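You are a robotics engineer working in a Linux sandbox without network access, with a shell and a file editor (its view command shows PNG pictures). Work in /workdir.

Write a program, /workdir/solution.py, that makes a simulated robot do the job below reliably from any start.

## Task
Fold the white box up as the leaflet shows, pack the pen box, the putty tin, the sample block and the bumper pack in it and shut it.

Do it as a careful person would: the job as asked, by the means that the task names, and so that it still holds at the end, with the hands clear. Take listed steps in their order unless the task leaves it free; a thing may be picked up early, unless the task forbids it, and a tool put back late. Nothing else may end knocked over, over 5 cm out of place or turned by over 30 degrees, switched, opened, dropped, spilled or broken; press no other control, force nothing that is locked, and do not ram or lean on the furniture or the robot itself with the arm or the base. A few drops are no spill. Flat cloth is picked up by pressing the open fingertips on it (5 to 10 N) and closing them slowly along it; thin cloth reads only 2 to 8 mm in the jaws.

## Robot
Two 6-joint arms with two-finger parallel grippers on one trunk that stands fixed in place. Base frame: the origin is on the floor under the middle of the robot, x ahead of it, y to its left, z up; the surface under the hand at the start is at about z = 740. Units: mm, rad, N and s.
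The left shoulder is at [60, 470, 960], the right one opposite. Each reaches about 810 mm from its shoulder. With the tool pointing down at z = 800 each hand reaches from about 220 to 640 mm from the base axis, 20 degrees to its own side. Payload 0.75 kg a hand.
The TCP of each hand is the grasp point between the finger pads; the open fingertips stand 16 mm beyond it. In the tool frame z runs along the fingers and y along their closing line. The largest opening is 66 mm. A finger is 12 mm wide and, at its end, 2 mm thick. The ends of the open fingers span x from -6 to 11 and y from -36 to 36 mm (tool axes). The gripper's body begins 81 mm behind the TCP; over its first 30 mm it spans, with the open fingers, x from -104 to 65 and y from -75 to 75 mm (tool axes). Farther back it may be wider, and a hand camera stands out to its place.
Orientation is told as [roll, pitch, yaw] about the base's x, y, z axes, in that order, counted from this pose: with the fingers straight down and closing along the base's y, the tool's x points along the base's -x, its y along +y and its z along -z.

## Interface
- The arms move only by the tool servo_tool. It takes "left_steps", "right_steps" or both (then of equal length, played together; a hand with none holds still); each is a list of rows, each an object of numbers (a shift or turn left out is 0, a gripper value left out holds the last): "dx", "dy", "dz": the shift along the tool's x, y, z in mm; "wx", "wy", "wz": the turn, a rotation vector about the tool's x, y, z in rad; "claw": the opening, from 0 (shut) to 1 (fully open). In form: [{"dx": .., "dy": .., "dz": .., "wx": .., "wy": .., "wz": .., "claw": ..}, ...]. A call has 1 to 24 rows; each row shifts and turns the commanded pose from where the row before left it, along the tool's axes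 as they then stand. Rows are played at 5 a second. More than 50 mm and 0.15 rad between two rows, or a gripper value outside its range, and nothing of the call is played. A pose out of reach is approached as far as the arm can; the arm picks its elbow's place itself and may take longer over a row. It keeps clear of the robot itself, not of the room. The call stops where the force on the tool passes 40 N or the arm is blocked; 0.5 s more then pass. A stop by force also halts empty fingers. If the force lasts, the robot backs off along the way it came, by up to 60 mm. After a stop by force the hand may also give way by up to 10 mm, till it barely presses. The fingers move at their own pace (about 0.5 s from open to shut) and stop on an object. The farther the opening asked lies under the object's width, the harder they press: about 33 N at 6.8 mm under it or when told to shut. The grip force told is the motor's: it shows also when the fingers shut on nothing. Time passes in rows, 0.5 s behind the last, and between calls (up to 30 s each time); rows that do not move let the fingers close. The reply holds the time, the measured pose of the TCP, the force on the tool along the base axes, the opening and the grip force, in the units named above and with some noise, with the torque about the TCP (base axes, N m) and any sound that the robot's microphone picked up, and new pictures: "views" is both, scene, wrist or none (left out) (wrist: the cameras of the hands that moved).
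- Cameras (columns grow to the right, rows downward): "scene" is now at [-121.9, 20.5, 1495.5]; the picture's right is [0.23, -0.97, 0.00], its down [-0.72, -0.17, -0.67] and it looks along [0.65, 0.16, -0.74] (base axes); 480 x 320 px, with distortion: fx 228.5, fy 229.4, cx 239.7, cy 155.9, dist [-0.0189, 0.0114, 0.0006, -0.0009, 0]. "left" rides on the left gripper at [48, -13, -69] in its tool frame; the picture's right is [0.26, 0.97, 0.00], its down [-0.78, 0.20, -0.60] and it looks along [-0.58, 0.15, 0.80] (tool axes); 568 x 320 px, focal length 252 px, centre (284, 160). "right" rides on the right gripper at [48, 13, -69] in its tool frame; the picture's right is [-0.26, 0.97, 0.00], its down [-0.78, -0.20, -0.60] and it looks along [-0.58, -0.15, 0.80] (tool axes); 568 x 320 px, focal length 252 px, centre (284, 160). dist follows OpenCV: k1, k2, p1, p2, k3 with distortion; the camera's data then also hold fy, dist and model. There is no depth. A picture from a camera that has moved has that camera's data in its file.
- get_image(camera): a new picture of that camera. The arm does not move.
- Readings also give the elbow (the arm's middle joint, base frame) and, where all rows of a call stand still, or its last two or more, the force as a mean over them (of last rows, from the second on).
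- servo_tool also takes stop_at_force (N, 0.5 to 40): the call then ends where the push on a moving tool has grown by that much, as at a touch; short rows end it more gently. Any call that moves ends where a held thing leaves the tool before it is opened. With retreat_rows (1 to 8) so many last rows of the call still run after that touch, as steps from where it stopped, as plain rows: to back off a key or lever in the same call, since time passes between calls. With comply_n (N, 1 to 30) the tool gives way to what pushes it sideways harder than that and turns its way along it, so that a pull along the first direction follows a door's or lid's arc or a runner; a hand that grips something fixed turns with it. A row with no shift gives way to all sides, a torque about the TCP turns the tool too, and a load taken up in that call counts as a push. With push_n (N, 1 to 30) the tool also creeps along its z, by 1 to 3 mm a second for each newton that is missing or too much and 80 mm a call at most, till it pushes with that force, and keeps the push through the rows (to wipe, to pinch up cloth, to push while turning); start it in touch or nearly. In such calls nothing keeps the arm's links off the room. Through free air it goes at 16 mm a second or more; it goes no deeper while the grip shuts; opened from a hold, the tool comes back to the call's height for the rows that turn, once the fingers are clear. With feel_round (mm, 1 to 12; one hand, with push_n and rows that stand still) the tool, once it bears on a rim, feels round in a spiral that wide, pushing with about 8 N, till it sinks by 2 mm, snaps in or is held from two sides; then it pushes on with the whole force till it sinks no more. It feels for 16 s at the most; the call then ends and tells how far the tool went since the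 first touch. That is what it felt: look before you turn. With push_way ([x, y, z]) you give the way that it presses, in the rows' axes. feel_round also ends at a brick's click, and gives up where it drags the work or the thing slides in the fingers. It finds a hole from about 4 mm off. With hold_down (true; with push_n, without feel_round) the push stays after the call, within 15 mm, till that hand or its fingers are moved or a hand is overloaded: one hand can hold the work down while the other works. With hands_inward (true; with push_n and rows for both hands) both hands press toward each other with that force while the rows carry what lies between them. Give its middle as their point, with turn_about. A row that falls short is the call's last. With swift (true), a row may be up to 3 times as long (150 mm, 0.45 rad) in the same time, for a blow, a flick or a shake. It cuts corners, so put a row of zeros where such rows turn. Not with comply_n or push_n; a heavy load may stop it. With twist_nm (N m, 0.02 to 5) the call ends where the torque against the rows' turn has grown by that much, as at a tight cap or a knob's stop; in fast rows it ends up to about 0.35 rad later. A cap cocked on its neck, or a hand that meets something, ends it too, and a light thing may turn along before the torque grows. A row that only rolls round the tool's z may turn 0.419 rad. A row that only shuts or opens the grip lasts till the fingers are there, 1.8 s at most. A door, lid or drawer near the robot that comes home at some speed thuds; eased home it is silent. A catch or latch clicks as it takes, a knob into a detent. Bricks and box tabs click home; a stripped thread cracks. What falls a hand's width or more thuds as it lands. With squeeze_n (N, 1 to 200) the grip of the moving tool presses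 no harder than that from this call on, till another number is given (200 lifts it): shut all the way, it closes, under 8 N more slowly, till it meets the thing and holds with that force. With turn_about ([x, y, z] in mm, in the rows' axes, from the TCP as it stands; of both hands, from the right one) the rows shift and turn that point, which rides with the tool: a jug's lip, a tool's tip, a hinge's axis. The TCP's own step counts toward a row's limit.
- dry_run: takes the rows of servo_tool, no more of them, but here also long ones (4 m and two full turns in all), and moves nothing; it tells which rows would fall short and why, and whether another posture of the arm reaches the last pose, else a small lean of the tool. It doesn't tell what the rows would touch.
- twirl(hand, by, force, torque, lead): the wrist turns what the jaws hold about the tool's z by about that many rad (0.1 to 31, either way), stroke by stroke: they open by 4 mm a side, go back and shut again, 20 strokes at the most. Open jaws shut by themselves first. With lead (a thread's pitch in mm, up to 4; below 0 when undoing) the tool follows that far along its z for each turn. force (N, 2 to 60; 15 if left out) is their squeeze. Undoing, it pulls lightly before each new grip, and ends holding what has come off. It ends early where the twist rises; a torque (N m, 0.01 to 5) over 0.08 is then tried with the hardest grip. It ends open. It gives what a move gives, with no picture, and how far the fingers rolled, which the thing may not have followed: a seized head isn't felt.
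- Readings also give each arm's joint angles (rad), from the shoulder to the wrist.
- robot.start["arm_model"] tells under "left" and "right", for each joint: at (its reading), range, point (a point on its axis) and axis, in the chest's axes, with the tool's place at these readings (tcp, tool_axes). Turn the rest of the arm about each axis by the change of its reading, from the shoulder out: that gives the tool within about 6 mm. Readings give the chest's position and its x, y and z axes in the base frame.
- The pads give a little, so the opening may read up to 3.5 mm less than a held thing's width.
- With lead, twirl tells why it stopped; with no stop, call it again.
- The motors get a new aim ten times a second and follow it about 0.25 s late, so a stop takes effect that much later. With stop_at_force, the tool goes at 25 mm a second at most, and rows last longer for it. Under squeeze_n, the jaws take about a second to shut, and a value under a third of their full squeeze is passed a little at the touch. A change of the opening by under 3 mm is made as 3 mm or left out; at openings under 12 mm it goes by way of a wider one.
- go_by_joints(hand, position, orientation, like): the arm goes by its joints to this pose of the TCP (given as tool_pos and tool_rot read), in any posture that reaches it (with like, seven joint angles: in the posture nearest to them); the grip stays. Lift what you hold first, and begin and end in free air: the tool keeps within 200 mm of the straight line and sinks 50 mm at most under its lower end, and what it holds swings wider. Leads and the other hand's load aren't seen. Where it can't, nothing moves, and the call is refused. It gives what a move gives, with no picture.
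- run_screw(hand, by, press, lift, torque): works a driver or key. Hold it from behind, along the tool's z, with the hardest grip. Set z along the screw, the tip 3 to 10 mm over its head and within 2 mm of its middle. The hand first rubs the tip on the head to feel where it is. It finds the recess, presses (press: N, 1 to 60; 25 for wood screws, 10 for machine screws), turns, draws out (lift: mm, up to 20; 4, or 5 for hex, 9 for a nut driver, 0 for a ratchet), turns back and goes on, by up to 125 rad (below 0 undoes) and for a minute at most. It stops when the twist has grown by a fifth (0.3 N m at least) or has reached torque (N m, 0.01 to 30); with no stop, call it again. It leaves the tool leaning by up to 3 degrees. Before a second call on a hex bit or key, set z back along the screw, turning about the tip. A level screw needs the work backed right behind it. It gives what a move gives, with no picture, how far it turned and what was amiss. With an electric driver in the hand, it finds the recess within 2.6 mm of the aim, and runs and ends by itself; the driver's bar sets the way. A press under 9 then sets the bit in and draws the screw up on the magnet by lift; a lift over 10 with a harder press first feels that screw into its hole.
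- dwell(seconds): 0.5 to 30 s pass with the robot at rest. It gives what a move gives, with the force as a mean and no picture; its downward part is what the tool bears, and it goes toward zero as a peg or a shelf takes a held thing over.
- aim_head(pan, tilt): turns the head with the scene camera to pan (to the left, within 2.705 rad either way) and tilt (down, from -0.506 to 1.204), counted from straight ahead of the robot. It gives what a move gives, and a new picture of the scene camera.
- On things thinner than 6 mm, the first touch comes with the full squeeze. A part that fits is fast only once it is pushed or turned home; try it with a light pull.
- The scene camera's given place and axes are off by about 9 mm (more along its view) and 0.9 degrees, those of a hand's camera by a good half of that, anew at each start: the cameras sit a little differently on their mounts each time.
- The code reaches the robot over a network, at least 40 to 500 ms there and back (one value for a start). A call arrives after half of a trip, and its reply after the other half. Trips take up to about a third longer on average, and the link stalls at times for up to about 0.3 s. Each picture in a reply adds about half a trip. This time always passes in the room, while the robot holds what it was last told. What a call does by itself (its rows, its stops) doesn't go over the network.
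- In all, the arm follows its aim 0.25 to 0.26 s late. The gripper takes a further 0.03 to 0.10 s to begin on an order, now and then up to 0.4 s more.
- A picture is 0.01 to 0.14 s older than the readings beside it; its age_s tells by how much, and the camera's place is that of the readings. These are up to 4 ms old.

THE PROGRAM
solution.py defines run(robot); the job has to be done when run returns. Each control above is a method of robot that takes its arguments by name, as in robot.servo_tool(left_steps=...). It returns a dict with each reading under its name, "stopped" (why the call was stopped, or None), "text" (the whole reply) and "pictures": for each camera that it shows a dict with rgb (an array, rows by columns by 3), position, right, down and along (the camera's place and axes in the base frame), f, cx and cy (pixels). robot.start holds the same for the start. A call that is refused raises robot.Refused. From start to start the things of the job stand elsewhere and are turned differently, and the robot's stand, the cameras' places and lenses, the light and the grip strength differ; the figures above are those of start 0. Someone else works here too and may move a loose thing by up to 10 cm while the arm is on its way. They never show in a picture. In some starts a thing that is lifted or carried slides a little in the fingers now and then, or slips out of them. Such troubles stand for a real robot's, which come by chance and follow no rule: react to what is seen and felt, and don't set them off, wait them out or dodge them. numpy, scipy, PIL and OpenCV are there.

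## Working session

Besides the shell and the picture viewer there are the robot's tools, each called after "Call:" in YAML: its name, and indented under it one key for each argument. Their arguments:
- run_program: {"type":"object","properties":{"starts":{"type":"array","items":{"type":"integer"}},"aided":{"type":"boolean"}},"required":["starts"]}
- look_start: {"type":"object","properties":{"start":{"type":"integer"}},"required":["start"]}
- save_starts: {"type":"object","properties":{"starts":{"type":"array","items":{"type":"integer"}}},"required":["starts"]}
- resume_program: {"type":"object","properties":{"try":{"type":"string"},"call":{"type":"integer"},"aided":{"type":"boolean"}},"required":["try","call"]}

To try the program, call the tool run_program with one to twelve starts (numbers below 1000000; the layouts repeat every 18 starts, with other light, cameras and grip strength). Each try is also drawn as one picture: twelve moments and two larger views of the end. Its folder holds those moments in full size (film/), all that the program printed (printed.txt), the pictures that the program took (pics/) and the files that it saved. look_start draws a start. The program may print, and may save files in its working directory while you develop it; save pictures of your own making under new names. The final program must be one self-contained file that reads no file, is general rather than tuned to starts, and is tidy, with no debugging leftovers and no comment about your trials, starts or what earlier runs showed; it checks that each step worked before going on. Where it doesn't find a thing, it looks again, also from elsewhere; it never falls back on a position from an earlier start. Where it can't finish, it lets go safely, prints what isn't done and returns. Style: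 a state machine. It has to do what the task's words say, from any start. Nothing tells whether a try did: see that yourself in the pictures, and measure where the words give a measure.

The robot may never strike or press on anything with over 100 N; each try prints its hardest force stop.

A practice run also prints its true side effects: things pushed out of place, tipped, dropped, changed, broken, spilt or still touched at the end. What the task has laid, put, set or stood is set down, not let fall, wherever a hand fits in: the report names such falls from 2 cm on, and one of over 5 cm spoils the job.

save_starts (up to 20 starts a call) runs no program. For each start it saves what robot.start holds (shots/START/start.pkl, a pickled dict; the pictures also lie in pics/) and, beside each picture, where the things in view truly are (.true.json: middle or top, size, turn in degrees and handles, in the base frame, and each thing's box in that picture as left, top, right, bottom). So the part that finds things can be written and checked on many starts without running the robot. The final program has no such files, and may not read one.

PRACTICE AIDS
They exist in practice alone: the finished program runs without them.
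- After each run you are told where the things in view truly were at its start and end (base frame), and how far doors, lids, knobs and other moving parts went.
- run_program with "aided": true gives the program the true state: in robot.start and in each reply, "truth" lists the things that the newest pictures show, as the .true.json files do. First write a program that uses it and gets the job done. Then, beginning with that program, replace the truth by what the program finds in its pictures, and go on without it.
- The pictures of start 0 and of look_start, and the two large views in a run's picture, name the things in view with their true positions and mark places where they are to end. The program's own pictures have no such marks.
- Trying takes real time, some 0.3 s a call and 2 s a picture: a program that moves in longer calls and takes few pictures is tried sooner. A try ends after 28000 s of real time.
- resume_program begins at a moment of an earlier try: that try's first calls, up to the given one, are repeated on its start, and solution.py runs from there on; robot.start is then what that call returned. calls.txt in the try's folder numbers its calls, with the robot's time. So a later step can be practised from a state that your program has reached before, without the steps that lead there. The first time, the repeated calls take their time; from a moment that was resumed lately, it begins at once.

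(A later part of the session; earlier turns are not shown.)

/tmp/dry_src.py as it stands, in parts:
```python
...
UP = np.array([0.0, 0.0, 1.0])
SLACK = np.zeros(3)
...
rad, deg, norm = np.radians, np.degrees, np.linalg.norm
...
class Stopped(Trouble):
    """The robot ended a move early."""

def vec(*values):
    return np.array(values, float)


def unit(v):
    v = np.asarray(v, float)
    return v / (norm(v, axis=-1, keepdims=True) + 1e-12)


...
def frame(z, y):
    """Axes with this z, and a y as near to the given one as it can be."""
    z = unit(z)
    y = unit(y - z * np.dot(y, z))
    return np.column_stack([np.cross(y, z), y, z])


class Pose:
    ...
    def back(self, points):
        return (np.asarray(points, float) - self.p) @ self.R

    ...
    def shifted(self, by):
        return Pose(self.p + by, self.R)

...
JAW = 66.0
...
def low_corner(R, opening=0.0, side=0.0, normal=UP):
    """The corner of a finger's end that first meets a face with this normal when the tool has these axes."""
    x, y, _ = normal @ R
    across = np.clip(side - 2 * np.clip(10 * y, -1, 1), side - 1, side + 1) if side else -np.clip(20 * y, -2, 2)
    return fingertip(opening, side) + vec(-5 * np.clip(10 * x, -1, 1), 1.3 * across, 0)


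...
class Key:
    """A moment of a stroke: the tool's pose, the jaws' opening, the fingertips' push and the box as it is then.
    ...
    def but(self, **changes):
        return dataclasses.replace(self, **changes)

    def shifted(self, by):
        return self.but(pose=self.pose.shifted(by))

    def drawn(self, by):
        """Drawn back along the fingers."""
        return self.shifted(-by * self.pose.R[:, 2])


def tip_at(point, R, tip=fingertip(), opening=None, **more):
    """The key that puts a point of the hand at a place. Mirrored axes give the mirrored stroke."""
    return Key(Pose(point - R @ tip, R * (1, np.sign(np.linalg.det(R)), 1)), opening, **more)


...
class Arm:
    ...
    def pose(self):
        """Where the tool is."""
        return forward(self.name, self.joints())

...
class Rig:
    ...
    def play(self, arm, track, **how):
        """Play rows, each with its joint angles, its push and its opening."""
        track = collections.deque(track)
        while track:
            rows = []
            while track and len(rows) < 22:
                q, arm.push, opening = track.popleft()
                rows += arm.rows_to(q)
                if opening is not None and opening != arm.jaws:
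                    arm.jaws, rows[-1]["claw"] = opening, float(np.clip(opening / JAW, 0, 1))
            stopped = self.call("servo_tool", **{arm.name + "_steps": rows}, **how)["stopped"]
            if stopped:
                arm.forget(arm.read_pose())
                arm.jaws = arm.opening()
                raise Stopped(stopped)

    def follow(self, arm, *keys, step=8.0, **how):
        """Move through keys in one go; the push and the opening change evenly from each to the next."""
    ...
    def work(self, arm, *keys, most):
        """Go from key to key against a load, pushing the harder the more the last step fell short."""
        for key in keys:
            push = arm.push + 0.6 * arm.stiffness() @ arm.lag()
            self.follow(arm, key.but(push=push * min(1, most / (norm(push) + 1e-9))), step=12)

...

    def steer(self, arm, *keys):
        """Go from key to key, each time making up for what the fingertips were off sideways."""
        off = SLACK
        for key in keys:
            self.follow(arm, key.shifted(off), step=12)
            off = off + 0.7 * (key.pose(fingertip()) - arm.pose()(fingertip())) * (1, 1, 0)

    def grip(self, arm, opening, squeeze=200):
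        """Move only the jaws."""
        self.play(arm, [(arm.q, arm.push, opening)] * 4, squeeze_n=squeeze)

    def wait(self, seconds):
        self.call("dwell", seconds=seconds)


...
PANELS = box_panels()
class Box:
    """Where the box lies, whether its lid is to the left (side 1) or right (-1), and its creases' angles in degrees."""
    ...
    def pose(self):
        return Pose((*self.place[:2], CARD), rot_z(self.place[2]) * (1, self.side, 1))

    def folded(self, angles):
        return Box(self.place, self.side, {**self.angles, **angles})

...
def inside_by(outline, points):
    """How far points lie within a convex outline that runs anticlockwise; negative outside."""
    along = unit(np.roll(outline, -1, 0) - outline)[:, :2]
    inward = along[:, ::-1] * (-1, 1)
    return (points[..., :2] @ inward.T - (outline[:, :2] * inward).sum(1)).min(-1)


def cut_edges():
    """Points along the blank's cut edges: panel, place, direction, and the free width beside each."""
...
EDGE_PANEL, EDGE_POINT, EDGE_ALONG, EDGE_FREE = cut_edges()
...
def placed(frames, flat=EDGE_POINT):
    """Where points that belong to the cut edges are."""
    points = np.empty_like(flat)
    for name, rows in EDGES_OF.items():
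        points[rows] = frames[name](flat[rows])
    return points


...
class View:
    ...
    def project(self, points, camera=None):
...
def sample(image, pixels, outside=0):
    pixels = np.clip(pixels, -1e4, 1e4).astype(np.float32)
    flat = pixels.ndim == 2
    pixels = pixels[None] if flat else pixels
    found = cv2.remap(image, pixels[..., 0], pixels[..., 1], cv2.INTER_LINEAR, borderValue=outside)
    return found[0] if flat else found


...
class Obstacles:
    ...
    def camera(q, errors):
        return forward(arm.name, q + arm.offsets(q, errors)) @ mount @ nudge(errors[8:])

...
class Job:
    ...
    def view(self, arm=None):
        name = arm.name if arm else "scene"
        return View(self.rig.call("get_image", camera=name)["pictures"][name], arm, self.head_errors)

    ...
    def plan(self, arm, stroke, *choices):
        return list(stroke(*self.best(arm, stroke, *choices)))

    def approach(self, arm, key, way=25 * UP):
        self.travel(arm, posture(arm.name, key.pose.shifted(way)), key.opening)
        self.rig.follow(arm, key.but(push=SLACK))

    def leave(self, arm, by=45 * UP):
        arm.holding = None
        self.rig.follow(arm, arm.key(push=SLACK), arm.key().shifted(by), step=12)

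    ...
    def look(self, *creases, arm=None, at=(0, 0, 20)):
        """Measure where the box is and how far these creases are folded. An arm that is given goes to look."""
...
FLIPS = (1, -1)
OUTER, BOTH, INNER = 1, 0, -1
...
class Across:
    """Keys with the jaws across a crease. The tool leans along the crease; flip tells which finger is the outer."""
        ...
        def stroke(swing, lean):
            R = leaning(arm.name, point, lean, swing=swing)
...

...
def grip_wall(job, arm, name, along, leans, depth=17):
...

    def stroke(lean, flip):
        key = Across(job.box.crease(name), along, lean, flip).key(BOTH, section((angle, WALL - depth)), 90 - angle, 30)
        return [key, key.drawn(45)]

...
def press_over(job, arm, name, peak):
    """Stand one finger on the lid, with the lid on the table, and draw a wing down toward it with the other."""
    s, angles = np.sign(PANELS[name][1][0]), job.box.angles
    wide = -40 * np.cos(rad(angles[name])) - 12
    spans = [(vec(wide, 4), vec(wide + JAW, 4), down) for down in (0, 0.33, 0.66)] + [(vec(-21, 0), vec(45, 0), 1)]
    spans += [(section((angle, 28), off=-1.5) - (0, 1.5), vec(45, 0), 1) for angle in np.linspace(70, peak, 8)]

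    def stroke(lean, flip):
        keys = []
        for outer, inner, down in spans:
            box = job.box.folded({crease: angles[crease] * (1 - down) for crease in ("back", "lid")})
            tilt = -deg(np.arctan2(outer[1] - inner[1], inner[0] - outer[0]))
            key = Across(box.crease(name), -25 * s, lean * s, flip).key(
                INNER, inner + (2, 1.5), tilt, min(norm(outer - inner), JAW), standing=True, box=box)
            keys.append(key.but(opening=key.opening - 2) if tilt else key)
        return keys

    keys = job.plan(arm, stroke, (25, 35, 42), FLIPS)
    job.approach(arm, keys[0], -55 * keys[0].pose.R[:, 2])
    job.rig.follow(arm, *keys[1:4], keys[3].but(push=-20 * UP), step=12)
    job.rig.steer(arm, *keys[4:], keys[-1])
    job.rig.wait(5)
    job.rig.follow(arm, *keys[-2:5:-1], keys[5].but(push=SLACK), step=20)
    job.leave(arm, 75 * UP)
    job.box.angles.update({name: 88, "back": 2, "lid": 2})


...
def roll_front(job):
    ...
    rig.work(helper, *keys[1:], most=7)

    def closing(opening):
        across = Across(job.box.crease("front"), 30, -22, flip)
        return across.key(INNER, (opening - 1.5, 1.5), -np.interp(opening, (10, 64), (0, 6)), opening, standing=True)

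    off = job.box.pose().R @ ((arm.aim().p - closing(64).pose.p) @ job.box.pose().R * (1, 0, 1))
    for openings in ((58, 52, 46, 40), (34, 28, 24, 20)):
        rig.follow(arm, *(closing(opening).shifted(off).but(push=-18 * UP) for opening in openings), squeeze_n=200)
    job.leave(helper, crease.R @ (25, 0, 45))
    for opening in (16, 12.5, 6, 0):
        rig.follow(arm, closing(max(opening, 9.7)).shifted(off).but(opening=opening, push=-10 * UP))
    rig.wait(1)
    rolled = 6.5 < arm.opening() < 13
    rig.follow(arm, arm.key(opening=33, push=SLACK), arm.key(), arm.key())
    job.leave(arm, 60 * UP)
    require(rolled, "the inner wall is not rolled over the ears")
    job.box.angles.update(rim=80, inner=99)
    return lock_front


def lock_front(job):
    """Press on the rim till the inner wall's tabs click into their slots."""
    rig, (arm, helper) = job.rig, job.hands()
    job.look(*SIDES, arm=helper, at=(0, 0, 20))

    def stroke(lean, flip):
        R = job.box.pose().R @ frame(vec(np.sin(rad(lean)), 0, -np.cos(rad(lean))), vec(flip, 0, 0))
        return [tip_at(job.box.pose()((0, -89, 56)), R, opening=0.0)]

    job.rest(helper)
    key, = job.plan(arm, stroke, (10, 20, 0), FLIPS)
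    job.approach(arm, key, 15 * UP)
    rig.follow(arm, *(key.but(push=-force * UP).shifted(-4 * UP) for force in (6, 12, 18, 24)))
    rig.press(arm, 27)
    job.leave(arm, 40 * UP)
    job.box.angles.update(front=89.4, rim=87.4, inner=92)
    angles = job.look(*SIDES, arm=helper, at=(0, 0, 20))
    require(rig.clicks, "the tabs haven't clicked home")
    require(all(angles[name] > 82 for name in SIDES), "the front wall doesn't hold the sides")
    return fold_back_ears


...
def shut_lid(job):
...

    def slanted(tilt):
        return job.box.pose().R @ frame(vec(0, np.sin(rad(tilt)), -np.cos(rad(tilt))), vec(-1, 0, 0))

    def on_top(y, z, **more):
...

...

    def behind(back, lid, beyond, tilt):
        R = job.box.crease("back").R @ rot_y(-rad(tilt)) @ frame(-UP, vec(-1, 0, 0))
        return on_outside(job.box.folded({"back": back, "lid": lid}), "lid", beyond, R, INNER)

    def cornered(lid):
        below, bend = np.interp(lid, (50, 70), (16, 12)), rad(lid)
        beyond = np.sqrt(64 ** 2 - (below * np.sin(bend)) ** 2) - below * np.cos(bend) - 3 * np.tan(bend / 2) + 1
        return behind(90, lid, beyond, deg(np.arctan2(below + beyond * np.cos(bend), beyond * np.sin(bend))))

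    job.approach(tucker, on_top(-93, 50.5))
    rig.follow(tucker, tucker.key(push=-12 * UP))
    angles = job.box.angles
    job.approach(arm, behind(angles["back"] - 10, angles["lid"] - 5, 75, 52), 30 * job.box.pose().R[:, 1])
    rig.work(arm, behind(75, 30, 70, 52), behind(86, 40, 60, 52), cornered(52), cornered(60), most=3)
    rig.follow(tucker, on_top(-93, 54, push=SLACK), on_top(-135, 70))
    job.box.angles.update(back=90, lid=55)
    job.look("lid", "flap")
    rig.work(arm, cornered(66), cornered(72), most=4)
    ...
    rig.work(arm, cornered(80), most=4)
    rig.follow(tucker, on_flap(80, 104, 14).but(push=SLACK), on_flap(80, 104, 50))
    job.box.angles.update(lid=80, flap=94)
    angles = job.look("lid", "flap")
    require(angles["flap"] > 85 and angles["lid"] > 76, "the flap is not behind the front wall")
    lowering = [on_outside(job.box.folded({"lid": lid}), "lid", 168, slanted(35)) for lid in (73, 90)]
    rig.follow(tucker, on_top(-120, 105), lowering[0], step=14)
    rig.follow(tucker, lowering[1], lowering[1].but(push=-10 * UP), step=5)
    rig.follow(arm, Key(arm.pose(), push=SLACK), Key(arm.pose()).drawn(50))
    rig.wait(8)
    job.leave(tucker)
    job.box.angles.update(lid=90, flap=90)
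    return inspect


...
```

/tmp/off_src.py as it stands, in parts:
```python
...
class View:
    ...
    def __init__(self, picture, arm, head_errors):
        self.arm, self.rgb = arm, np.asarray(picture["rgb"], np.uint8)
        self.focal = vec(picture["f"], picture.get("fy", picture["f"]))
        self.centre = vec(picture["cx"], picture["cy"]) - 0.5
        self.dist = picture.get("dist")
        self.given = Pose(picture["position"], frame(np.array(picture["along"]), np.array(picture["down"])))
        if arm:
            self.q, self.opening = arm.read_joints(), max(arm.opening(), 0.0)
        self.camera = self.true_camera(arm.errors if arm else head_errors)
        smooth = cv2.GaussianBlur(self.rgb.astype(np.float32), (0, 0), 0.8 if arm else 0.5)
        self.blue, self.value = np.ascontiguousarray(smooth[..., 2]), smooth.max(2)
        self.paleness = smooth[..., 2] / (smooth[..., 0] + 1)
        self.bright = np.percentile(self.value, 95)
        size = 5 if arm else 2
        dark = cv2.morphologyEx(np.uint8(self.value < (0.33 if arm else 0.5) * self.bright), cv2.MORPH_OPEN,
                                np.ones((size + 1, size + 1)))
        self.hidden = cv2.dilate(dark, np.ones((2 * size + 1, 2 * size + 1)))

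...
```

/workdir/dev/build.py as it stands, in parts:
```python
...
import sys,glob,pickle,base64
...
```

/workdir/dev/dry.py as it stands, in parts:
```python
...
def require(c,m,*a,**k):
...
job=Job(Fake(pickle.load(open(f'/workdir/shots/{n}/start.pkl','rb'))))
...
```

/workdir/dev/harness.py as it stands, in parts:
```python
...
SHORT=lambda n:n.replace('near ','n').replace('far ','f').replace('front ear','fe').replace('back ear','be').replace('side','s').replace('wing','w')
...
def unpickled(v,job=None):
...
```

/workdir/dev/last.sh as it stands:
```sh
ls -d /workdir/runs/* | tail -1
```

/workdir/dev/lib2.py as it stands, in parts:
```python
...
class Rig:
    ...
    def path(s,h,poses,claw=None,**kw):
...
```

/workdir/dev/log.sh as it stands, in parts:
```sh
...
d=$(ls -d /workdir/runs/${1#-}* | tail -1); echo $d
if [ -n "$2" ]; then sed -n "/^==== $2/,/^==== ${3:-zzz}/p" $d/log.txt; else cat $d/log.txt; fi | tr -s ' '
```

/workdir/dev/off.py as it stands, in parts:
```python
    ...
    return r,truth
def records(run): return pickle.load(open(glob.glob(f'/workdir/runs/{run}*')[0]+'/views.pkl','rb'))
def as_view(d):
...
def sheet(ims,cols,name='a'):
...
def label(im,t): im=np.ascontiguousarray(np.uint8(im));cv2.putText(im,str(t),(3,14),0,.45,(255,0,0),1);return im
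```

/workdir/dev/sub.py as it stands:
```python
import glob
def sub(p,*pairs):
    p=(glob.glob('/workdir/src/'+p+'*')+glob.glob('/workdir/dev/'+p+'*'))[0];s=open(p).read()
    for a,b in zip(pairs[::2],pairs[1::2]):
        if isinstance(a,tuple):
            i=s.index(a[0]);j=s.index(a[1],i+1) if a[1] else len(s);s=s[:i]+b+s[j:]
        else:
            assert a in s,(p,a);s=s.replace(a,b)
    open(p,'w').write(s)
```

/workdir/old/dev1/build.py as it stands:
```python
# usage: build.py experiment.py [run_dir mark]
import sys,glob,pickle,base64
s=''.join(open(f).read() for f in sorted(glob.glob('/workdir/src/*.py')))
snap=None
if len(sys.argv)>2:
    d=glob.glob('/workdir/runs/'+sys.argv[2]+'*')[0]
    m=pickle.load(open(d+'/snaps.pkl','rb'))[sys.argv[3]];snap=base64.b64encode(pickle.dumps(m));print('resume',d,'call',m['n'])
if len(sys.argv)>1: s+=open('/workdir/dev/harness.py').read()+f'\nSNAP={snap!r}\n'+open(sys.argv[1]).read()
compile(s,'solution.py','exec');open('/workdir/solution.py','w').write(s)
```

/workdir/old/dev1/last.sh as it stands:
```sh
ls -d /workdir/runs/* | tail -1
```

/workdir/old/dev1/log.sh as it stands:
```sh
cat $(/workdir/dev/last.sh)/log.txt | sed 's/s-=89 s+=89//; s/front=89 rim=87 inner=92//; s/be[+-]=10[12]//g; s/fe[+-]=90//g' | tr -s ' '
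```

```bash
cd /workdir/dev; python3 - <<'E'
from sub import sub
sub('10_', '''def vec(*values)''', '''class Slipped(Stopped):
    """What was in the jaws has left them."""


def vec(*values)''')
sub('20_', ('    def steer(', '    def grip('), '', 'raise Stopped(stopped)', 'raise (Slipped if "left the tool" in stopped else Stopped)(stopped)')
sub('65_', '''    job.rig.follow(arm, *keys[1:4], keys[3].but(push=-20 * UP), step=12)
    job.rig.steer(arm, *keys[4:], keys[-1])
    job.rig.wait(5)
    job.rig.follow(arm, *keys[-2:5:-1], keys[5].but(push=SLACK), step=20)
''','''    job.rig.follow(arm, *keys[1:4], keys[3].but(push=-18 * UP), step=12)
    for key in keys[4:]:
        job.rig.follow(arm, key.but(push=7 * job.box.crease(name).R[:, 0] - 18 * UP), step=12)
    job.rig.wait(5)
    job.rig.follow(arm, keys[-2].but(push=-10 * UP), *keys[-3:5:-1], keys[5].but(push=SLACK), step=20)
''')
sub('70_', '''        rig.follow(arm, *(closing(opening).shifted(off).but(push=-18 * UP) for opening in openings), squeeze_n=200)
''','''        with contextlib.suppress(Slipped):    # the wall may snap ahead of the finger
            rig.follow(arm, *(closing(gap).shifted(off).but(push=-18 * UP) for gap in openings), squeeze_n=200)
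''','''        rig.follow(arm, closing(max(opening, 9.7)).shifted(off).but(opening=opening, push=-10 * UP))
''','''        with contextlib.suppress(Slipped):
            rig.follow(arm, closing(max(opening, 9.7)).shifted(off).but(opening=opening, push=-10 * UP))
''', '''    """Press on the rim till the inner wall's tabs click into their slots."""''', '''    """Pinch the double wall and stroke it down, so that its tabs find their slots; press the rim till they click."""''',
'''    def stroke(lean, flip):
        R = job.box.pose().R @ frame(vec(np.sin(rad(lean)), 0, -np.cos(rad(lean))), vec(flip, 0, 0))''','''    def pinching(lean, flip):
        return [Across(job.box.crease("front"), 0, lean, flip).key(BOTH, (3.3, 21), 0, 36)]

    def pressing(lean, flip):
        R = job.box.pose().R @ frame(vec(np.sin(rad(lean)), 0, -np.cos(rad(lean))), vec(flip, 0, 0))''',
'''    key, = job.plan(arm, stroke, (10, 20, 0), FLIPS)
''','''    job.approach(arm, *job.plan(arm, pinching, (-10, -20, 0), FLIPS), 45 * UP)
    rig.grip(arm, 0.0, 14)
    rig.wait(1)
    with contextlib.suppress(Slipped):
        rig.follow(arm, arm.key(push=-16 * UP).shifted(-2 * UP))
    rig.grip(arm, 30)
    job.leave(arm, 50 * UP)
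    key, = job.plan(arm, pressing, (10, 20, 0), FLIPS)
''',
('    def slanted(tilt):', '    def behind('), '''    def on_rim(y, z, **more):
        R = job.box.pose().R @ frame(vec(0, np.sin(rad(35)), -np.cos(rad(35))), vec(-1, 0, 0))
        return tip_at(job.box.pose()((0, y, z)), R, low_corner(R), JAW, **more)

    def tucking(flip):
        """One fingertip is on the lid; the other is before the flap and reaches so far in under its crease."""
        keys = []
        for lid, reach in [(job.box.angles["lid"] - 6, -30), (70, -28), *((70, reach) for reach in range(-18, 19, 6)),
                           (72, 18), (75, 16), (78, 14), (81, 12), (81, -4), (81, -24), (90, -24)]:
            crease = job.box.folded({"lid": lid}).crease("flap")
            R = crease.R @ frame(vec(23.5, 0, 37), vec(flip, 0, 0))
            keys.append(tip_at(crease((reach + 18.5, 0, 10.3)), R, opening=44))
        return keys

''', ('    job.approach(tucker, on_top(-93, 50.5))', '    rig.follow(arm, Key(arm.pose(), push=SLACK), Key(arm.pose()).drawn(50))'), '''    job.approach(tucker, on_rim(-93, 50.5))
    rig.follow(tucker, tucker.key(push=-12 * UP))
    angles = job.box.angles
    job.approach(arm, behind(angles["back"] - 10, angles["lid"] - 5, 75, 52), 30 * job.box.pose().R[:, 1])
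    rig.work(arm, behind(75, 30, 70, 52), behind(86, 40, 60, 52), cornered(52), cornered(60), most=3)
    rig.follow(tucker, on_rim(-93, 54, push=SLACK), on_rim(-150, 80))
    rig.work(arm, cornered(65), cornered(69), most=3)
    job.box.angles.update(back=90, lid=64)
    job.look("lid", "flap")
    keys = job.plan(tucker, tucking, FLIPS)
    job.approach(tucker, keys[0], -20 * keys[0].pose.R[:, 2])
    rig.follow(tucker, keys[1], step=5)
    rig.work(tucker, *keys[2:-3], most=9)
    rig.follow(tucker, keys[-3].but(push=SLACK), keys[-2], step=5)
    job.box.angles.update(lid=81, flap=93)
    angles = job.look("back", "lid", "flap")
    require(angles["flap"] > 83, "the flap is not behind the front wall")
    rig.follow(tucker, keys[-1], keys[-1].but(push=-8 * UP), step=5)
''')
E
cd ..; for l in 3 1; do python3 dev/dry.py $l 420 -15 | tail -3; done; python3 dev/build.py -r 098_start6 shut_lid -a
```

```text
   l press_over.stroke (35, -1) 0.7
   r shut_lid.tucking (1,) 0.65
done [1006.0000000000014, 430] 6.435322046279907
   r press_over.stroke (35, -1) 0.7
   l shut_lid.tucking (1,) 0.65
done [992.8000000000015, 425] 6.117549896240234
resume /workdir/runs/098_start6 call 567
```

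Call:
resume_program:
  try: "098_start6"
  call: 567
  aided: true

```text
start 6: the program ran to its end; ended at 1178 s after 48 calls; force stops 0; side effects: none; picture: runs/099_start6/film.png
truly, at the start (base frame, mm): white box middle [422.0, -147.0, 741.0], turned -15.0 degrees; pen box middle [421.0, 336.0, 750.0], turned -68.0 degrees; white box inside top [422.0, -146.0, 743.0], turned -15.0 degrees; putty tin middle [565.0, 374.0, 750.0], turned -80.0 degrees; sample block middle [498.0, -498.0, 749.0], turned -15.0 degrees; bumper pack middle [593.0, -427.0, 750.0], turned 138.0 degrees; white box front wall middle [391.0, -265.0, 741.0], turned to -0.0 degrees (shut 90.0, open 0.0); white box wall top middle [384.0, -292.0, 741.0], turned to -0.0 degrees (shut 90.0, open 0.0); white box left lid wing middle [380.0, 112.0, 741.0], turned to 0.0 degrees (shut 90.0, open 0.0); white box inner wall middle [377.0, -318.0, 741.0], turned to 0.0 degrees (shut 90.0, open 0.0); white box left front ear middle [279.0, -236.0, 741.0], turned to -0.0 degrees (shut 90.0, open 0.0); white box left back ear middle [340.0, -1.0, 741.0], turned to 0.0 degrees (shut 90.0, open 0.0); white box left side middle [309.0, -118.0, 741.0], turned to 0.0 degrees (shut 90.0, open 0.0); white box right front ear middle [503.0, -295.0, 741.0], turned to -0.0 degrees (shut 90.0, open 0.0); white box lid middle [482.0, 82.0, 741.0], turned to 0.0 degrees (shut 90.0, open 0.0); white box back wall middle [452.0, -30.0, 741.0], turned to -0.0 degrees (shut 90.0, open 0.0)
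truly, at the end (base frame, mm): 
truly, parts that move: white box front wall turns from 90 (shut) to 0 (open) degrees: -0 at the start, -0 to 90.5 on the way, 89.4 at the end; white box wall top turns from 90 (shut) to 0 (open) degrees: -0 at the start, -0.1 to 104.7 on the way, 90.5 at the end; white box left lid wing turns from 90 (shut) to 0 (open) degrees: 0 at the start, 0 to 157.7 on the way, 92.8 at the end; white box inner wall turns from 90 (shut) to 0 (open) degrees: 0 at the start, 0 to 108.7 on the way, 88.7 at the end; white box left front ear turns from 90 (shut) to 0 (open) degrees: -0 at the start, -0.5 to 117.4 on the way, 89.6 at the end; white box left back ear turns from 90 (shut) to 0 (open) degrees: 0 at the start, -0.4 to 161.6 on the way, 89.4 at the end; white box left side turns from 90 (shut) to 0 (open) degrees: 0 at the start, 0 to 121 on the way, 89.5 at the end; white box right front ear turns from 90 (shut) to 0 (open) degrees: -0 at the start, -0 to 116.3 on the way, 89.6 at the end
```

```bash
cd /workdir; sed -i "s/| tr -s ' '/| tr -s ' ' | sed -E \"\${K:-s\/ (sam|bum|pen|put)=\\\\([^)]*\\\\)\/\/g}\" | cut -c1-\${W:-170}/" dev/log.sh; cat dev/log.sh; bash dev/log.sh -
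```

```text
# usage: log.sh [run|-] [from-state [to-state]]
d=$(ls -d /workdir/runs/${1#-}* | tail -1); echo $d
if [ -n "$2" ]; then sed -n "/^==== $2/,/^==== ${3:-zzz}/p" $d/log.txt; else cat $d/log.txt; fi | tr -s ' ' | sed -E "${K:-s/ (sam|bum|pen|put)=\([^)]*\)//g}" | cut -c1-${W:-170}
/workdir/runs/099_start6
 568 R9 -3,-89,76 e-3,0,-2 F0,1,1 o66 g0 ns=89 fs=89 nfe=90 ffe=90 nbe=95 fbe=101 nw=93 fw=98 front=89 rim=90 inner=89 back=41 lid=14 flap=60 B=(392,-2,y4,t0)
 569 R4 -1,-90,54 e-1,-1,1 F1,1,2 o66 g0 
 570 R2 -1,-91,53 e-1,-2,-1 P0,0,-12 F-1,0,13 o66 g0 
 571 L16 -3,249,43 e-3,0,-2 F0,0,1 o66 g0 [r F-1,-1,15] 
 572 L4 0,218,44 e0,0,-1 F-2,1,2 o66 g0 
 573 L10 0,114,90 e0,-1,2 P0,1,1 F0,2,-2 o66 g0 back=80 lid=22
 574 L3 0,88,72 e0,0,1 F-2,2,2 o66 g0 back=91 lid=30
 575 L2 1,77,61 e1,-1,3 P1,-2,-2 F-4,4,4 o66 g0 lid=47
 576 L3 1,77,58 e1,2,1 P1,-2,-2 F0,3,-1 o66 g0 nbe=96 lid=54
 577 R10 -1,-145,82 e-1,1,0 F3,2,-2 o66 g0 B=(392,-3,y4,t0)
 578 L2 2,72,59 e2,-1,4 P1,-2,-2 F-2,4,3 o66 g0 lid=56 B=(393,-7,y4,t0)
 579 L2 2,70,55 e2,-1,1 P1,-1,-3 F-1,3,3 o66 g0 lid=62
 580 get_image [l F-2,3,3] lid=63
 best r shut_lid.tucking (1,) 0.48
 583 R22 3,-71,205 e1,-1,-1 F-4,-4,-2 o44 g0 
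 584 R3 -2,-75,165 e-2,-2,0 F-1,0,1 o44 g0 
 585 R3 0,-73,145 e0,0,0 F0,1,1 o44 g0 
 586 R12 -1,-87,105 e-1,1,2 F4,3,-1 o44 g1 lid=69
 587 R1 1,-82,99 e1,-2,-1 P1,0,-1 F-3,-4,1 o44 g0 lid=70
 588 R1 1,-74,97 e1,0,0 P1,1,-1 F-2,-5,0 o44 g0 [l F0,2,0] nbe=95
 589 R1 1,-71,96 e1,-3,0 P0,0,-1 F-5,-4,0 o44 g0 back=87 lid=74 flap=61
 590 R1 1,-67,93 e1,-4,-1 P1,1,-1 F-3,-5,2 o44 g1 fbe=97 lid=75 flap=65 B=(393,-5,y4,t0)
 591 R1 1,-58,92 e1,-1,0 P1,3,-1 F-5,-7,1 o44 g1 nbe=93 fbe=93 back=86 flap=83
 592 R1 4,-55,89 e4,-4,-1 P1,3,-1 F-5,-7,2 o44 g2 nbe=91 fbe=91 lid=76 flap=91 B=(394,-4,y4,t0)
 593 R1 3,-49,88 e3,-4,0 P0,3,-1 F-3,-6,3 o44 g2 nbe=90 fbe=90 flap=104
 594 R1 2,-47,84 e2,-1,1 P0,5,-1 F5,-1,-1 o44 g2 nbe=89 fbe=89 fw=97 lid=78 flap=112 B=(394,-3,y4,t0)
 595 R2 0,-49,78 e0,1,2 P0,4,-2 F4,0,0 o44 g1 lid=79 flap=111 B=(393,-3,y4,t0)
 596 R2 -2,-50,69 e-2,3,0 P0,4,-2 F4,0,0 o44 g2 lid=82 flap=110 B=(392,-3,y3,t0)
 597 R2 -2,-52,63 e-2,4,1 P0,4,-2 F4,1,-2 o44 g2 back=87 lid=84 flap=108
 598 R8 0,-90,68 e0,1,1 F4,3,-2 o44 g0 flap=91
 602 R9 -1,-98,31 e-3,-2,-6 P0,0,-8 F2,1,7 o44 g1 ns=90 fs=90 back=89 lid=93 flap=87
 603 L8 0,97,95 e0,0,0 F2,-2,-2 o66 g0 [r F1,2,7] 
 605 R5 0,-96,82 e-2,0,0 F-1,-1,-2 o44 g0 back=88 lid=94 flap=86
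==== inspect call 606 t 1152 ns=90 fs=90 nfe=90 ffe=90 nbe=89 fbe=89 nw=93 fw=97 front=89 rim=90 inner=89 back=88 lid=94 flap=86 B=(392,-3,y3,t0)
 607 L15 -65,492,241 e2,2,-2 F2,0,0 o66 g0 
 608 R15 -128,-469,246 e2,-1,3 F2,1,1 o66 g0 
 610 R12 -58,-175,169 e-1,-1,2 F-4,-2,0 o66 g0 
 614 R12 -131,-469,242 e-1,0,-1 F3,0,1 o66 g0 
==== end call 615 t 1178 ns=90 fs=90 nfe=90 ffe=90 nbe=89 fbe=89 nw=93 fw=97 front=89 rim=90 inner=89 back=88 lid=94 flap=86 B=(392,-3,y3,t0)
```

View /workdir/runs/099_start6/film.png

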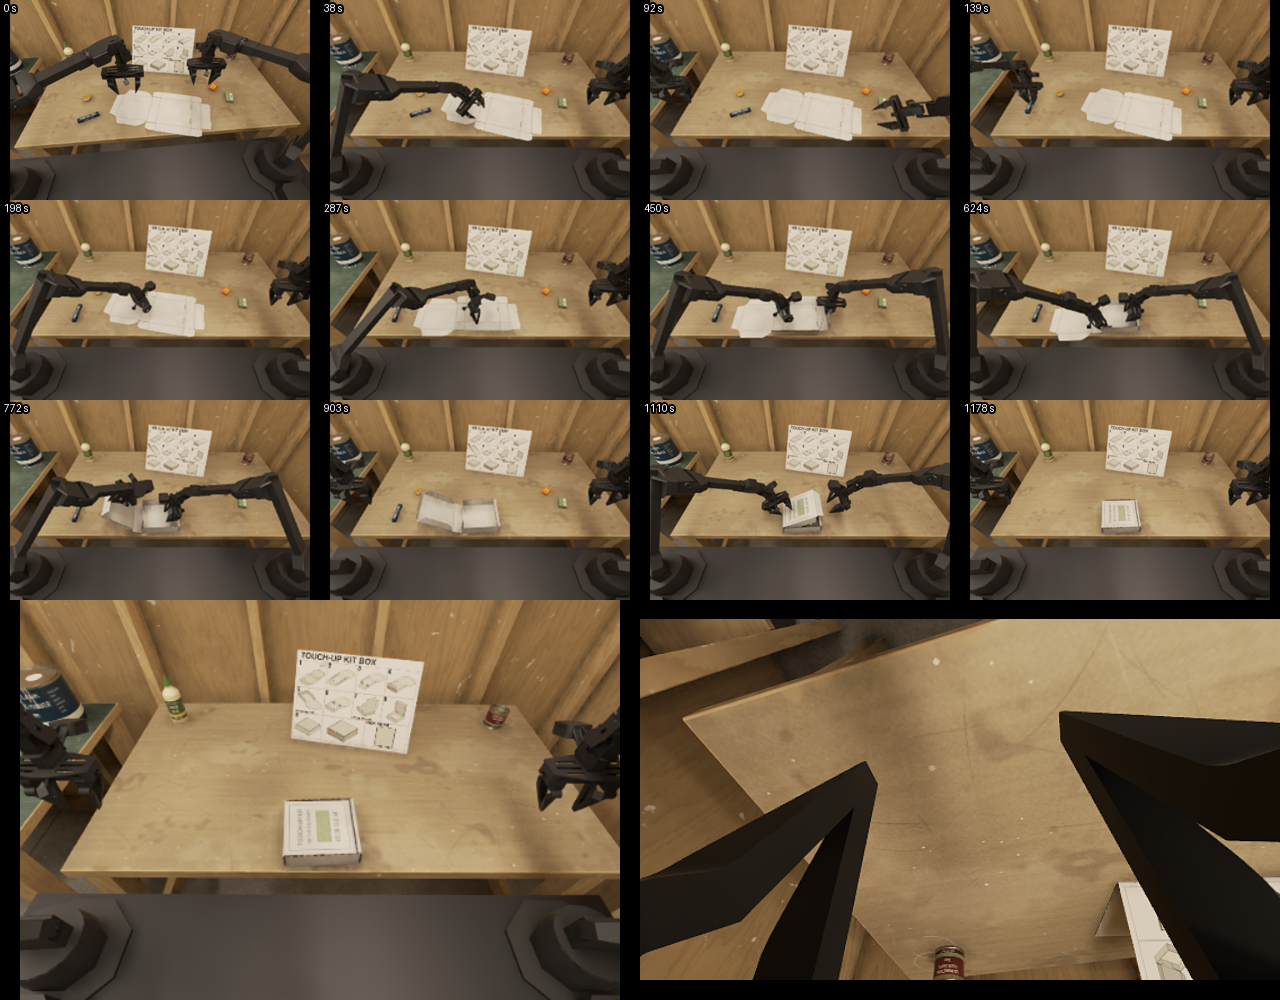

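```bash
cd /workdir; cat > /tmp/a.py <<'E'
exec(open('/workdir/dev/off.py').read())
R=records('099');sheet([label(as_view(d).rgb,(d['n'],d['arm'])) for d in R],3)
E
python3 /tmp/a.py
```

```text
(no output)
```

View /workdir/pics/a.png

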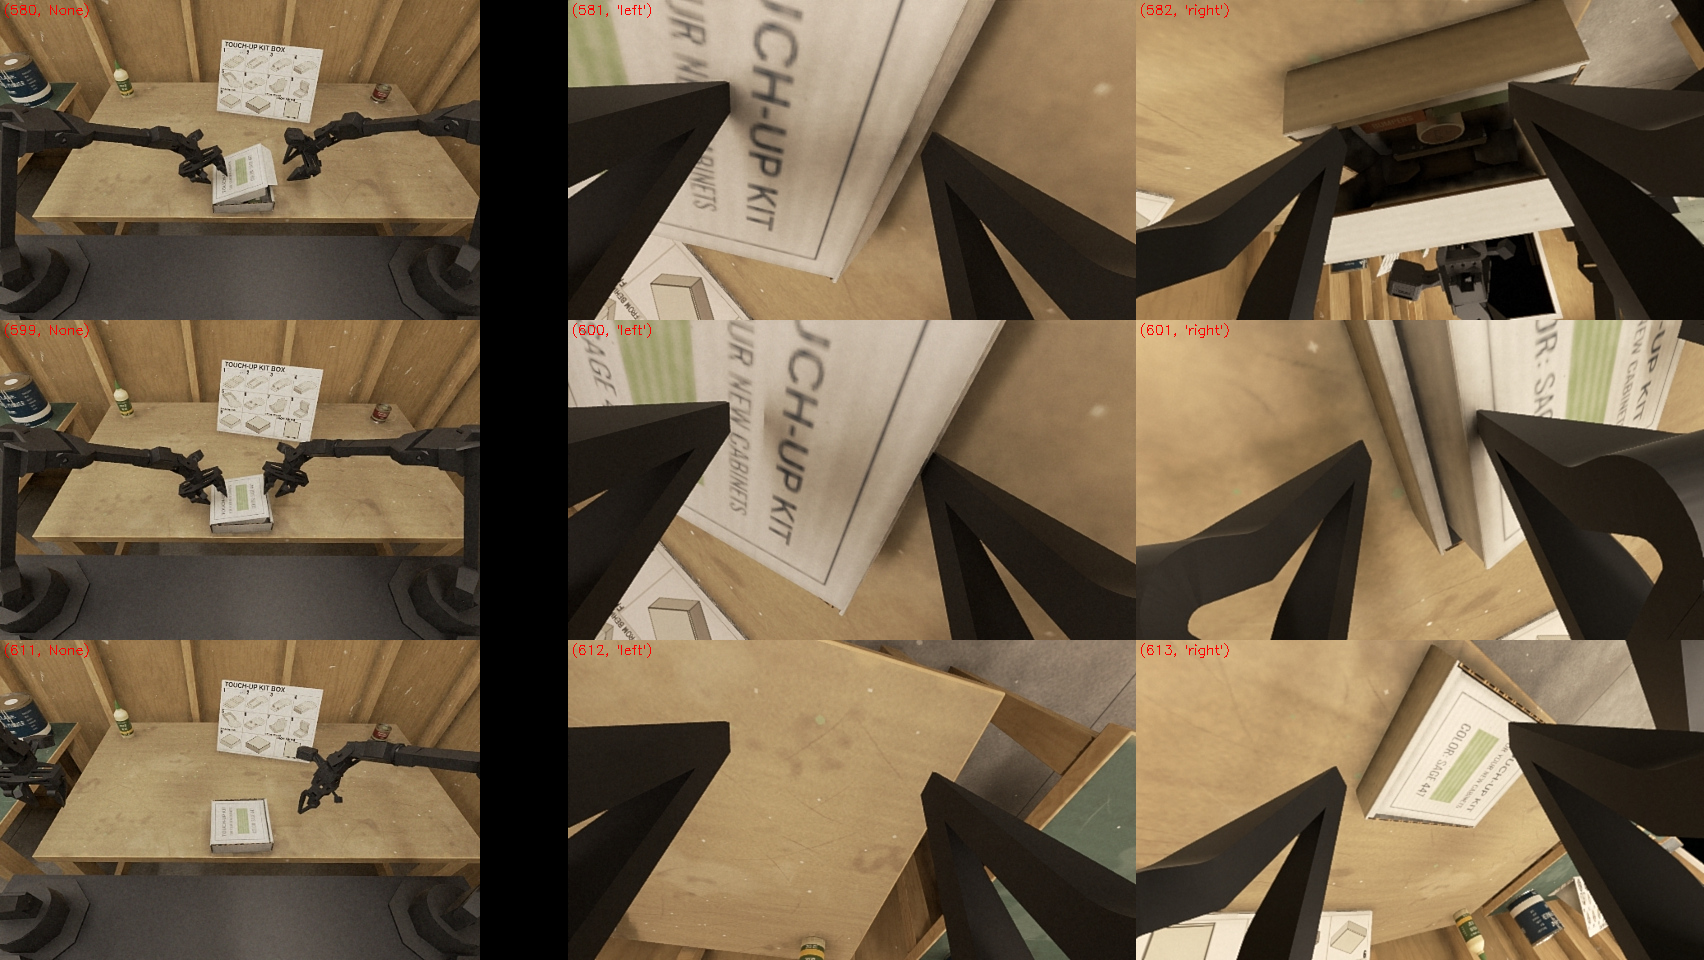

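```bash
cd /workdir/dev; python3 - <<'E'
from sub import sub
sub('70_', '(81, -24), (90, -24)]', '(81, -24), (89.8, -24)]', '    rig.follow(tucker, keys[-1], keys[-1].but(push=-8 * UP), step=5)\n', '    rig.follow(tucker, keys[-1], step=5)\n')
sub('30_', 'def cut_edges():\n    """Points along the blank\'s cut edges: panel, place, direction, and the free width beside each."""', 'def card_edges():\n    """Points along the panels\' edges: panel, place, direction, and the free width beside each (none at a crease)."""',
'''            free = gap or (float(covered.argmax()) if covered.any() else 99.0)
            if free > 0:
                found.append((name, point, along, free))
''','''            found.append((name, point, along, gap or (float(covered.argmax()) if covered.any() else 99.0)))
''', '= cut_edges()', '= card_edges()', 'belong to the cut edges', 'belong to the edges', 'points[rows] = frames[name](flat[rows])','points[..., rows, :] = frames[name](flat[..., rows, :])')
E
cat > ../src/42_tracking.py <<'E'


# ---------------------------------------------------------------- following the box as it folds

CREASES = list(PANELS)[1:]
ARRISES = np.stack([EDGE_POINT - 1.5 * UP, EDGE_POINT + 1.5 * UP])    # the edges of the card's outer and inner face
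ARRIS_SHOWS = np.stack([(EDGE_FREE == 0) | (EDGE_FREE > 1), EDGE_FREE > 0])


def in_sight(eye, frames, points):
    """Whether no panel stands between the eye and each point."""
    clear = np.ones(len(points), bool)
    for name, placing in frames.items():
        start, ends = placing.back(eye), placing.back(points)
        face = 1.4 * np.sign(start[2])
        behind = np.flatnonzero(clear & ((ends[:, 2] - face) * (start[2] - face) < 0))
        rays = ends[behind] - start
        clear[behind] = inside_by(PANELS[name][3], start + rays * (face - start[2]) / rays[:, 2:]) < 0.2
    return clear


class Outline:
    """The box's edges that a view should show, and how much the picture looks like an edge at and beside each."""

    def __init__(self, view, frames, reach):
        self.view, self.reach = view, reach
        points = placed(frames, ARRISES)
        pixels = view.project(points)
        self.shown = ARRIS_SHOWS & (view.camera.back(points)[..., 2] > 40) & (sample(view.hidden, pixels, 1) == 0)
        self.shown[self.shown] = in_sight(view.camera.p, frames, points[self.shown])
        self.pixels = pixels[self.shown]
        along = view.project(placed(frames, ARRISES + EDGE_ALONG)[self.shown]) - self.pixels
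        self.normals = unit(along)[:, ::-1] * (1, -1)
        self.likeness = np.zeros((0, 2 * reach + 1))
        if len(along):
            lines = self.pixels[:, None] + self.normals[:, None] * np.arange(-reach - 0.5, reach + 1)[:, None]
            profile = np.mean([sample(view.shades, lines + k * unit(along)[:, None]) for k in (-2, 0, 2)], 0)
            likeness = np.log1p((np.diff(profile, axis=1) ** 2).sum(2) / P.r0 ** 2) / 2 - P.c
            blind = sample(view.hidden, lines[:, 1:], 1) > 0
            self.likeness = np.where(blind, 0, likeness) * np.minimum(norm(along, axis=1), P.cap)[:, None]

    def shifts(self, points):
        """How many pixels each edge would lie to its side if the edges were at these points."""
        return ((self.view.project(points[self.shown]) - self.pixels) * self.normals).sum(1)


class P: r0=0.02; c=0.6; cap=1.0; w=0.2; chroma=2.0; loose=2.0; wide=10


def track(views, box, creases):
    """Fit the box to pictures, from where it is thought to be. The creases that are named may be far off."""
    prior = np.r_[box.place, [box.angles[name] for name in CREASES]]
    spread = np.r_[5, 5, 0.025, [P.wide if name in creases else P.loose for name in CREASES]]
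    chance = np.random.default_rng(0)

    def shaped(x):
        return Box(x[:3], box.side, dict(zip(CREASES, x[3:])))

    def doubt(x):
        return 4 * np.log1p(((x - prior) / spread) ** 2 / 8).sum(-1) + (np.minimum(x[..., 3:] + 1, 0) ** 2).sum(-1)

    def refine(x, reach):
        outlines = [Outline(view, shaped(x).frames(), reach) for view in views]
        likeness = P.w * np.vstack([outline.likeness for outline in outlines])
        nudged = [placed(shaped(x + step).frames(), ARRISES) for step in np.diag(spread / 100)]
        slopes = 100 * np.vstack([np.array([outline.shifts(points) for points in nudged]).T for outline in outlines])
        unsure = np.linalg.cholesky(np.linalg.inv(np.eye(len(x)) + 0.01 * slopes.T @ slopes))
        move = np.zeros(len(x))
        for way in 2 * [*np.eye(len(x))] + [*unit(chance.normal(size=(40, len(x))) @ unsure.T)] + [*np.eye(len(x))]:
            rows = np.flatnonzero(abs(slopes @ way) > 1e-6)
            trials = move + np.outer(np.linspace(-1, 1, 31) * abs(np.linspace(-1, 1, 31)) * reach / 8, way)
            spots = np.clip(trials @ slopes[rows].T + reach, 0, 2 * reach - 0.01)
            whole, part = spots.astype(int), spots % 1
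            scores = (likeness[rows, whole] * (1 - part) + likeness[rows, whole + 1] * part).sum(1)
            move = trials[np.argmax(scores - doubt(x + trials * spread))]
        return x + move * spread

    def score(x):
        frames = shaped(x).frames()
        return P.w * sum(Outline(view, frames, 0).likeness.sum() for view in views) - doubt(x)

    x = refine(prior, 20)
    for i in np.flatnonzero(np.isin(CREASES, creases)) + 3:
        x = max((np.r_[x[:i], angle, x[i + 1:]] for angle in [x[i], *range(0, 125, 3)]), key=score)
    return shaped(refine(refine(x, 10), 4))
E
python3 - <<'E'
from sub import sub
sub('40_', '''        self.bright = np''','''        logs = np.log(smooth + 8)
        self.shades = np.dstack([logs[..., 1], P.chroma * (logs[..., 2] - logs[..., 0])])
        self.bright = np''', '(0.33 if arm else 0.5)', '(0.3 if arm else 0.4)')
E
cat > trk.py <<'E'
exec(open('/workdir/dev/off.py').read())
def cases(runs):
    out=[]
    for p in runs:
      for d in sorted(glob.glob(f'/workdir/runs/{p}*')):
        R={r['n']:r for r in pickle.load(open(d+'/views.pkl','rb'))};cnt=collections.Counter()
        for r in R.values():
            if 'track' in r and len(r['track'][0])>1 and 'true' in r:
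                cnt[r['state']]+=1;out.append((os.path.basename(d).replace('start',''),r['n'],f"{r['state']}{cnt[r['state']]}",[R[n] for n in r['track'][0]],r['track'][1],unpickled(r['track'][2]),unpickled(r['true'])))
    return out
def overlay(v,box,k=2,col=(255,0,0)):
    im=cv2.resize(v.rgb,None,fx=k,fy=k,interpolation=cv2.INTER_CUBIC)
    for b,c in zip(box if isinstance(box,list) else [box],[col,(0,90,255)]):
        for p in Outline(v,b.frames(),0).pixels: cv2.circle(im,tuple(np.int32(((p+.5)*k-.5)*16)),12,c,-1,cv2.LINE_AA,4)
    return im
def one(i):
    run,n,st,vs,cr,prior,true=C[i];t=time.process_time();b=track([as_view(d) for d in vs],prior,cr)
    return np.r_[(b.place-true.place)*(1,1,57.3),[b.angles[k]-true.angles[k] for k in CREASES]],time.process_time()-t,b.place,b.angles
def evaluate(show=True):
    import multiprocessing as mp
    with mp.Pool(2) as pool: res=pool.map(one,range(len(C)))
    E=np.array([r[0] for r in res]);by=collections.defaultdict(list)
    for c,e in zip(C,E): by[c[2]].append(e)
    if show:
      for st,e in by.items():
        e=np.array(e);cr=[c[4] for c in C if c[2]==st][0];w=lambda v:v[abs(v).argmax()]
        print(f'{st:18}{len(e):2} xy rms {np.sqrt((e[:,:2]**2).sum(1).mean()):.1f} max {norm(e[:,:2],axis=1).max():.1f} yaw {abs(e[:,2]).max():.1f} ',' '.join(f"{SHORT(k)}{'*'*(k in cr)}={np.median(e[:,3+j]):.0f}/{w(e[:,3+j]):.0f}" for j,k in enumerate(CREASES) if k in cr or abs(e[:,3+j]).max()>6))
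    A=np.array([abs(e[3+j]) for c,e in zip(C,E) for j,k in enumerate(CREASES) if k in c[4] and k not in('rim','inner')]);d=norm(E[:,:2],axis=1)
    print('n',len(C),'xy med %.2f p95 %.2f >3: %d'%(np.median(d),np.percentile(d,95),(d>3).sum()),'ang med %.2f >5: %d >10: %d of %d'%(np.median(A),(A>5).sum(),(A>10).sum(),len(A)),'t %.2f'%np.mean([r[1] for r in res]))
    return res
E
cat > /tmp/a.py <<'E'
exec(open('/workdir/dev/trk.py').read())
C=cases(['097','098','099']);res=evaluate();pickle.dump(res,open('/tmp/res.pkl','wb'))
E
OMP_NUM_THREADS=1 OPENBLAS_NUM_THREADS=1 python3 /tmp/a.py
```

```text
raise_near_side1   7 xy rms 1.3 max 2.3 yaw 0.6  
raise_near_side2   7 xy rms 1.8 max 2.4 yaw 0.7  fs*=-1/54 ns*=0/-1
raise_far_side1    7 xy rms 1.0 max 1.5 yaw 0.6  fs*=-2/-4
raise_far_side2    7 xy rms 1.5 max 2.5 yaw 0.4  fs*=-0/2 ns*=3/4
fold_front_ears1   7 xy rms 0.8 max 1.5 yaw 0.7  fs*=3/3 ffe*=1/2 ns*=1/4 nfe*=1/2
crease_rim1        7 xy rms 3.7 max 4.9 yaw 1.0  
crease_rim2        7 xy rms 1.5 max 3.5 yaw 0.5  
crease_rim3        7 xy rms 1.5 max 2.3 yaw 0.8  front*=1/-3 rim*=1/3 inner*=-1/-2 fs*=1/10 ns*=0/-2
roll_front1        7 xy rms 1.1 max 1.3 yaw 0.5  
roll_front2        7 xy rms 2.0 max 3.0 yaw 0.6  ffe=-5/-6
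lock_front1        6 xy rms 2.7 max 3.6 yaw 0.4  rim=2/10 inner=-2/-9 fs*=1/3 ns*=1/3
lock_front2        6 xy rms 3.1 max 4.6 yaw 0.8  rim=-2/17 inner=1/-17 fs*=1/2 ns*=1/2
fold_back_ears1    5 xy rms 2.5 max 3.9 yaw 0.9  
fold_back_ears2    5 xy rms 2.2 max 3.6 yaw 0.6  fbe*=0/-1 nbe*=-1/-1
raise_back1        5 xy rms 2.4 max 3.4 yaw 0.5  back*=1/1 lid*=-1/-1 flap*=-0/33
raise_back2        5 xy rms 2.2 max 3.3 yaw 0.6  back*=2/4 lid*=-1/-4 flap*=20/23
raise_back3        5 xy rms 1.7 max 3.3 yaw 0.6  back*=-1/-2 lid*=1/2 flap*=-1/3 fw*=1/2 nw*=-0/3
crease_wings1      5 xy rms 2.4 max 3.3 yaw 0.6  back*=1/2 lid*=-0/2 nw*=0/1
crease_wings2      5 xy rms 1.6 max 2.5 yaw 0.5  back*=-0/1 lid*=-0/-2 fw*=0/2
crease_wings3      5 xy rms 1.8 max 3.2 yaw 0.5  back*=1/-2 lid*=-0/4 flap*=-0/-4
fold_wings1        4 xy rms 2.2 max 3.6 yaw 0.5  back*=0/1 lid*=-0/-2 nw*=0/-1
fold_wings2        3 xy rms 1.8 max 2.4 yaw 0.5  back*=-0/2 lid*=0/-2 fw*=-0/2
fold_wings3        3 xy rms 2.5 max 3.2 yaw 0.8  back*=-1/1 lid*=-1/-17 flap*=-1/-1
pack1              3 xy rms 2.1 max 2.3 yaw 0.7  lid=1/16
stand_lid1         3 xy rms 2.2 max 2.4 yaw 0.3  back*=0/1 lid*=-0/1 flap*=1/3
stand_lid2         3 xy rms 2.2 max 2.4 yaw 0.6  back*=-0/1 lid*=4/4 flap*=3/9
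shut_lid1          4 xy rms 3.6 max 6.2 yaw 0.6  lid*=1/1 flap*=-2/-3
shut_lid2          4 xy rms 2.6 max 3.5 yaw 0.5  lid*=1/-3 flap*=-0/8 fbe=1/12 nbe=0/7
inspect1           3 xy rms 2.2 max 2.6 yaw 0.6  back=6/40 lid*=39/42 flap*=69/101 fbe=6/11 nbe=7/11
shut_lid3          1 xy rms 1.7 max 1.7 yaw 0.1  lid*=0/0 flap*=3/3 fbe=11/11 nbe=6/6
n 153 xy med 1.64 p95 3.62 >3: 24 ang med 1.03 >5: 18 >10: 13 of 291 t 0.66
```

```bash
cd /workdir; cat > /tmp/a.py <<'E'
exec(open('/workdir/dev/trk.py').read())
C=cases(['097','098','099']);res=pickle.load(open('/tmp/res.pkl','rb'))
for run in sorted({c[0] for c in C}):
    print(run,' '.join('%.0f,%.0f'%tuple(r[0][:2]) for c,r in zip(C,res) if c[0]==run))
ims=[]
for c,r in zip(C,res):
    if c[0]=='097_3' and c[2] in('lock_front2','fold_back_ears2'):
        for d in c[3][1:2]: ims.append(label(overlay(as_view(d),[c[6]],3)[:700,300:1400],(c[2],r[0][:3])))
sheet(ims,1)
E
python3 /tmp/a.py
```

```text
097_12 0,-0 -0,-0 0,-0 -0,0 0,-0 -2,-3 -1,1 1,2 -0,1 -1,2 -0,3 0,4 0,4 0,4 1,3 0,3 1,1 1,3 0,3 -1,3 0,1 0,2 -1,3 -0,2 1,2 -2,1 -1,3 -2,3 -1,2
097_19 -0,-1 -1,-1 1,-0 -1,0 1,-0 1,3 1,-0 -1,-1 1,-1 1,2 1,-2 1,-2 -1,-1 -0,-0 1,-0 -2,-1 -1,0 -2,-3 1,1 0,0 -0,-1
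097_3 1,1 -1,0 -1,-0 -2,-1 0,1 2,-5 -0,0 -1,-0 0,1 0,2 0,4 -1,3 -1,2 -0,2 1,1 -1,1 0,1 -0,2 1,-0 0,1 2,1 0,0 -0,1 -1,2 0,2 -1,2 -6,1 -2,1 0,3
098_19 -0,-1 -0,-1 1,-1 -1,1 -0,-0 2,5 1,-0 0,-0 0,-1 -1,1
098_2 -1,-2 -2,-1 0,-1 -1,-2 -0,-1 -0,-4 -3,-2 -1,-2 -1,-1 -1,-1 -2,-1 -1,0
098_4 1,-1 1,2 0,-1 -1,-0 -1,0 1,-3 -0,-1 0,-0 0,1 0,0 -0,2 -0,1 -1,1 -1,1 -0,1 -0,0 0,-0 -0,-0 1,0 -0,-1
098_6 1,1 2,-1 1,0 1,0 -0,1 2,-2 0,-1 0,2 1,-0 2,-3 1,3 3,3 2,2 2,1 3,1 1,2 3,-2 1,-0 1,1 2,-1 3,2 1,2 2,1 2,1 2,1 -1,1 -1,0 1,-0 -2,-0
099_6 1,0 -1,2 1,0
```

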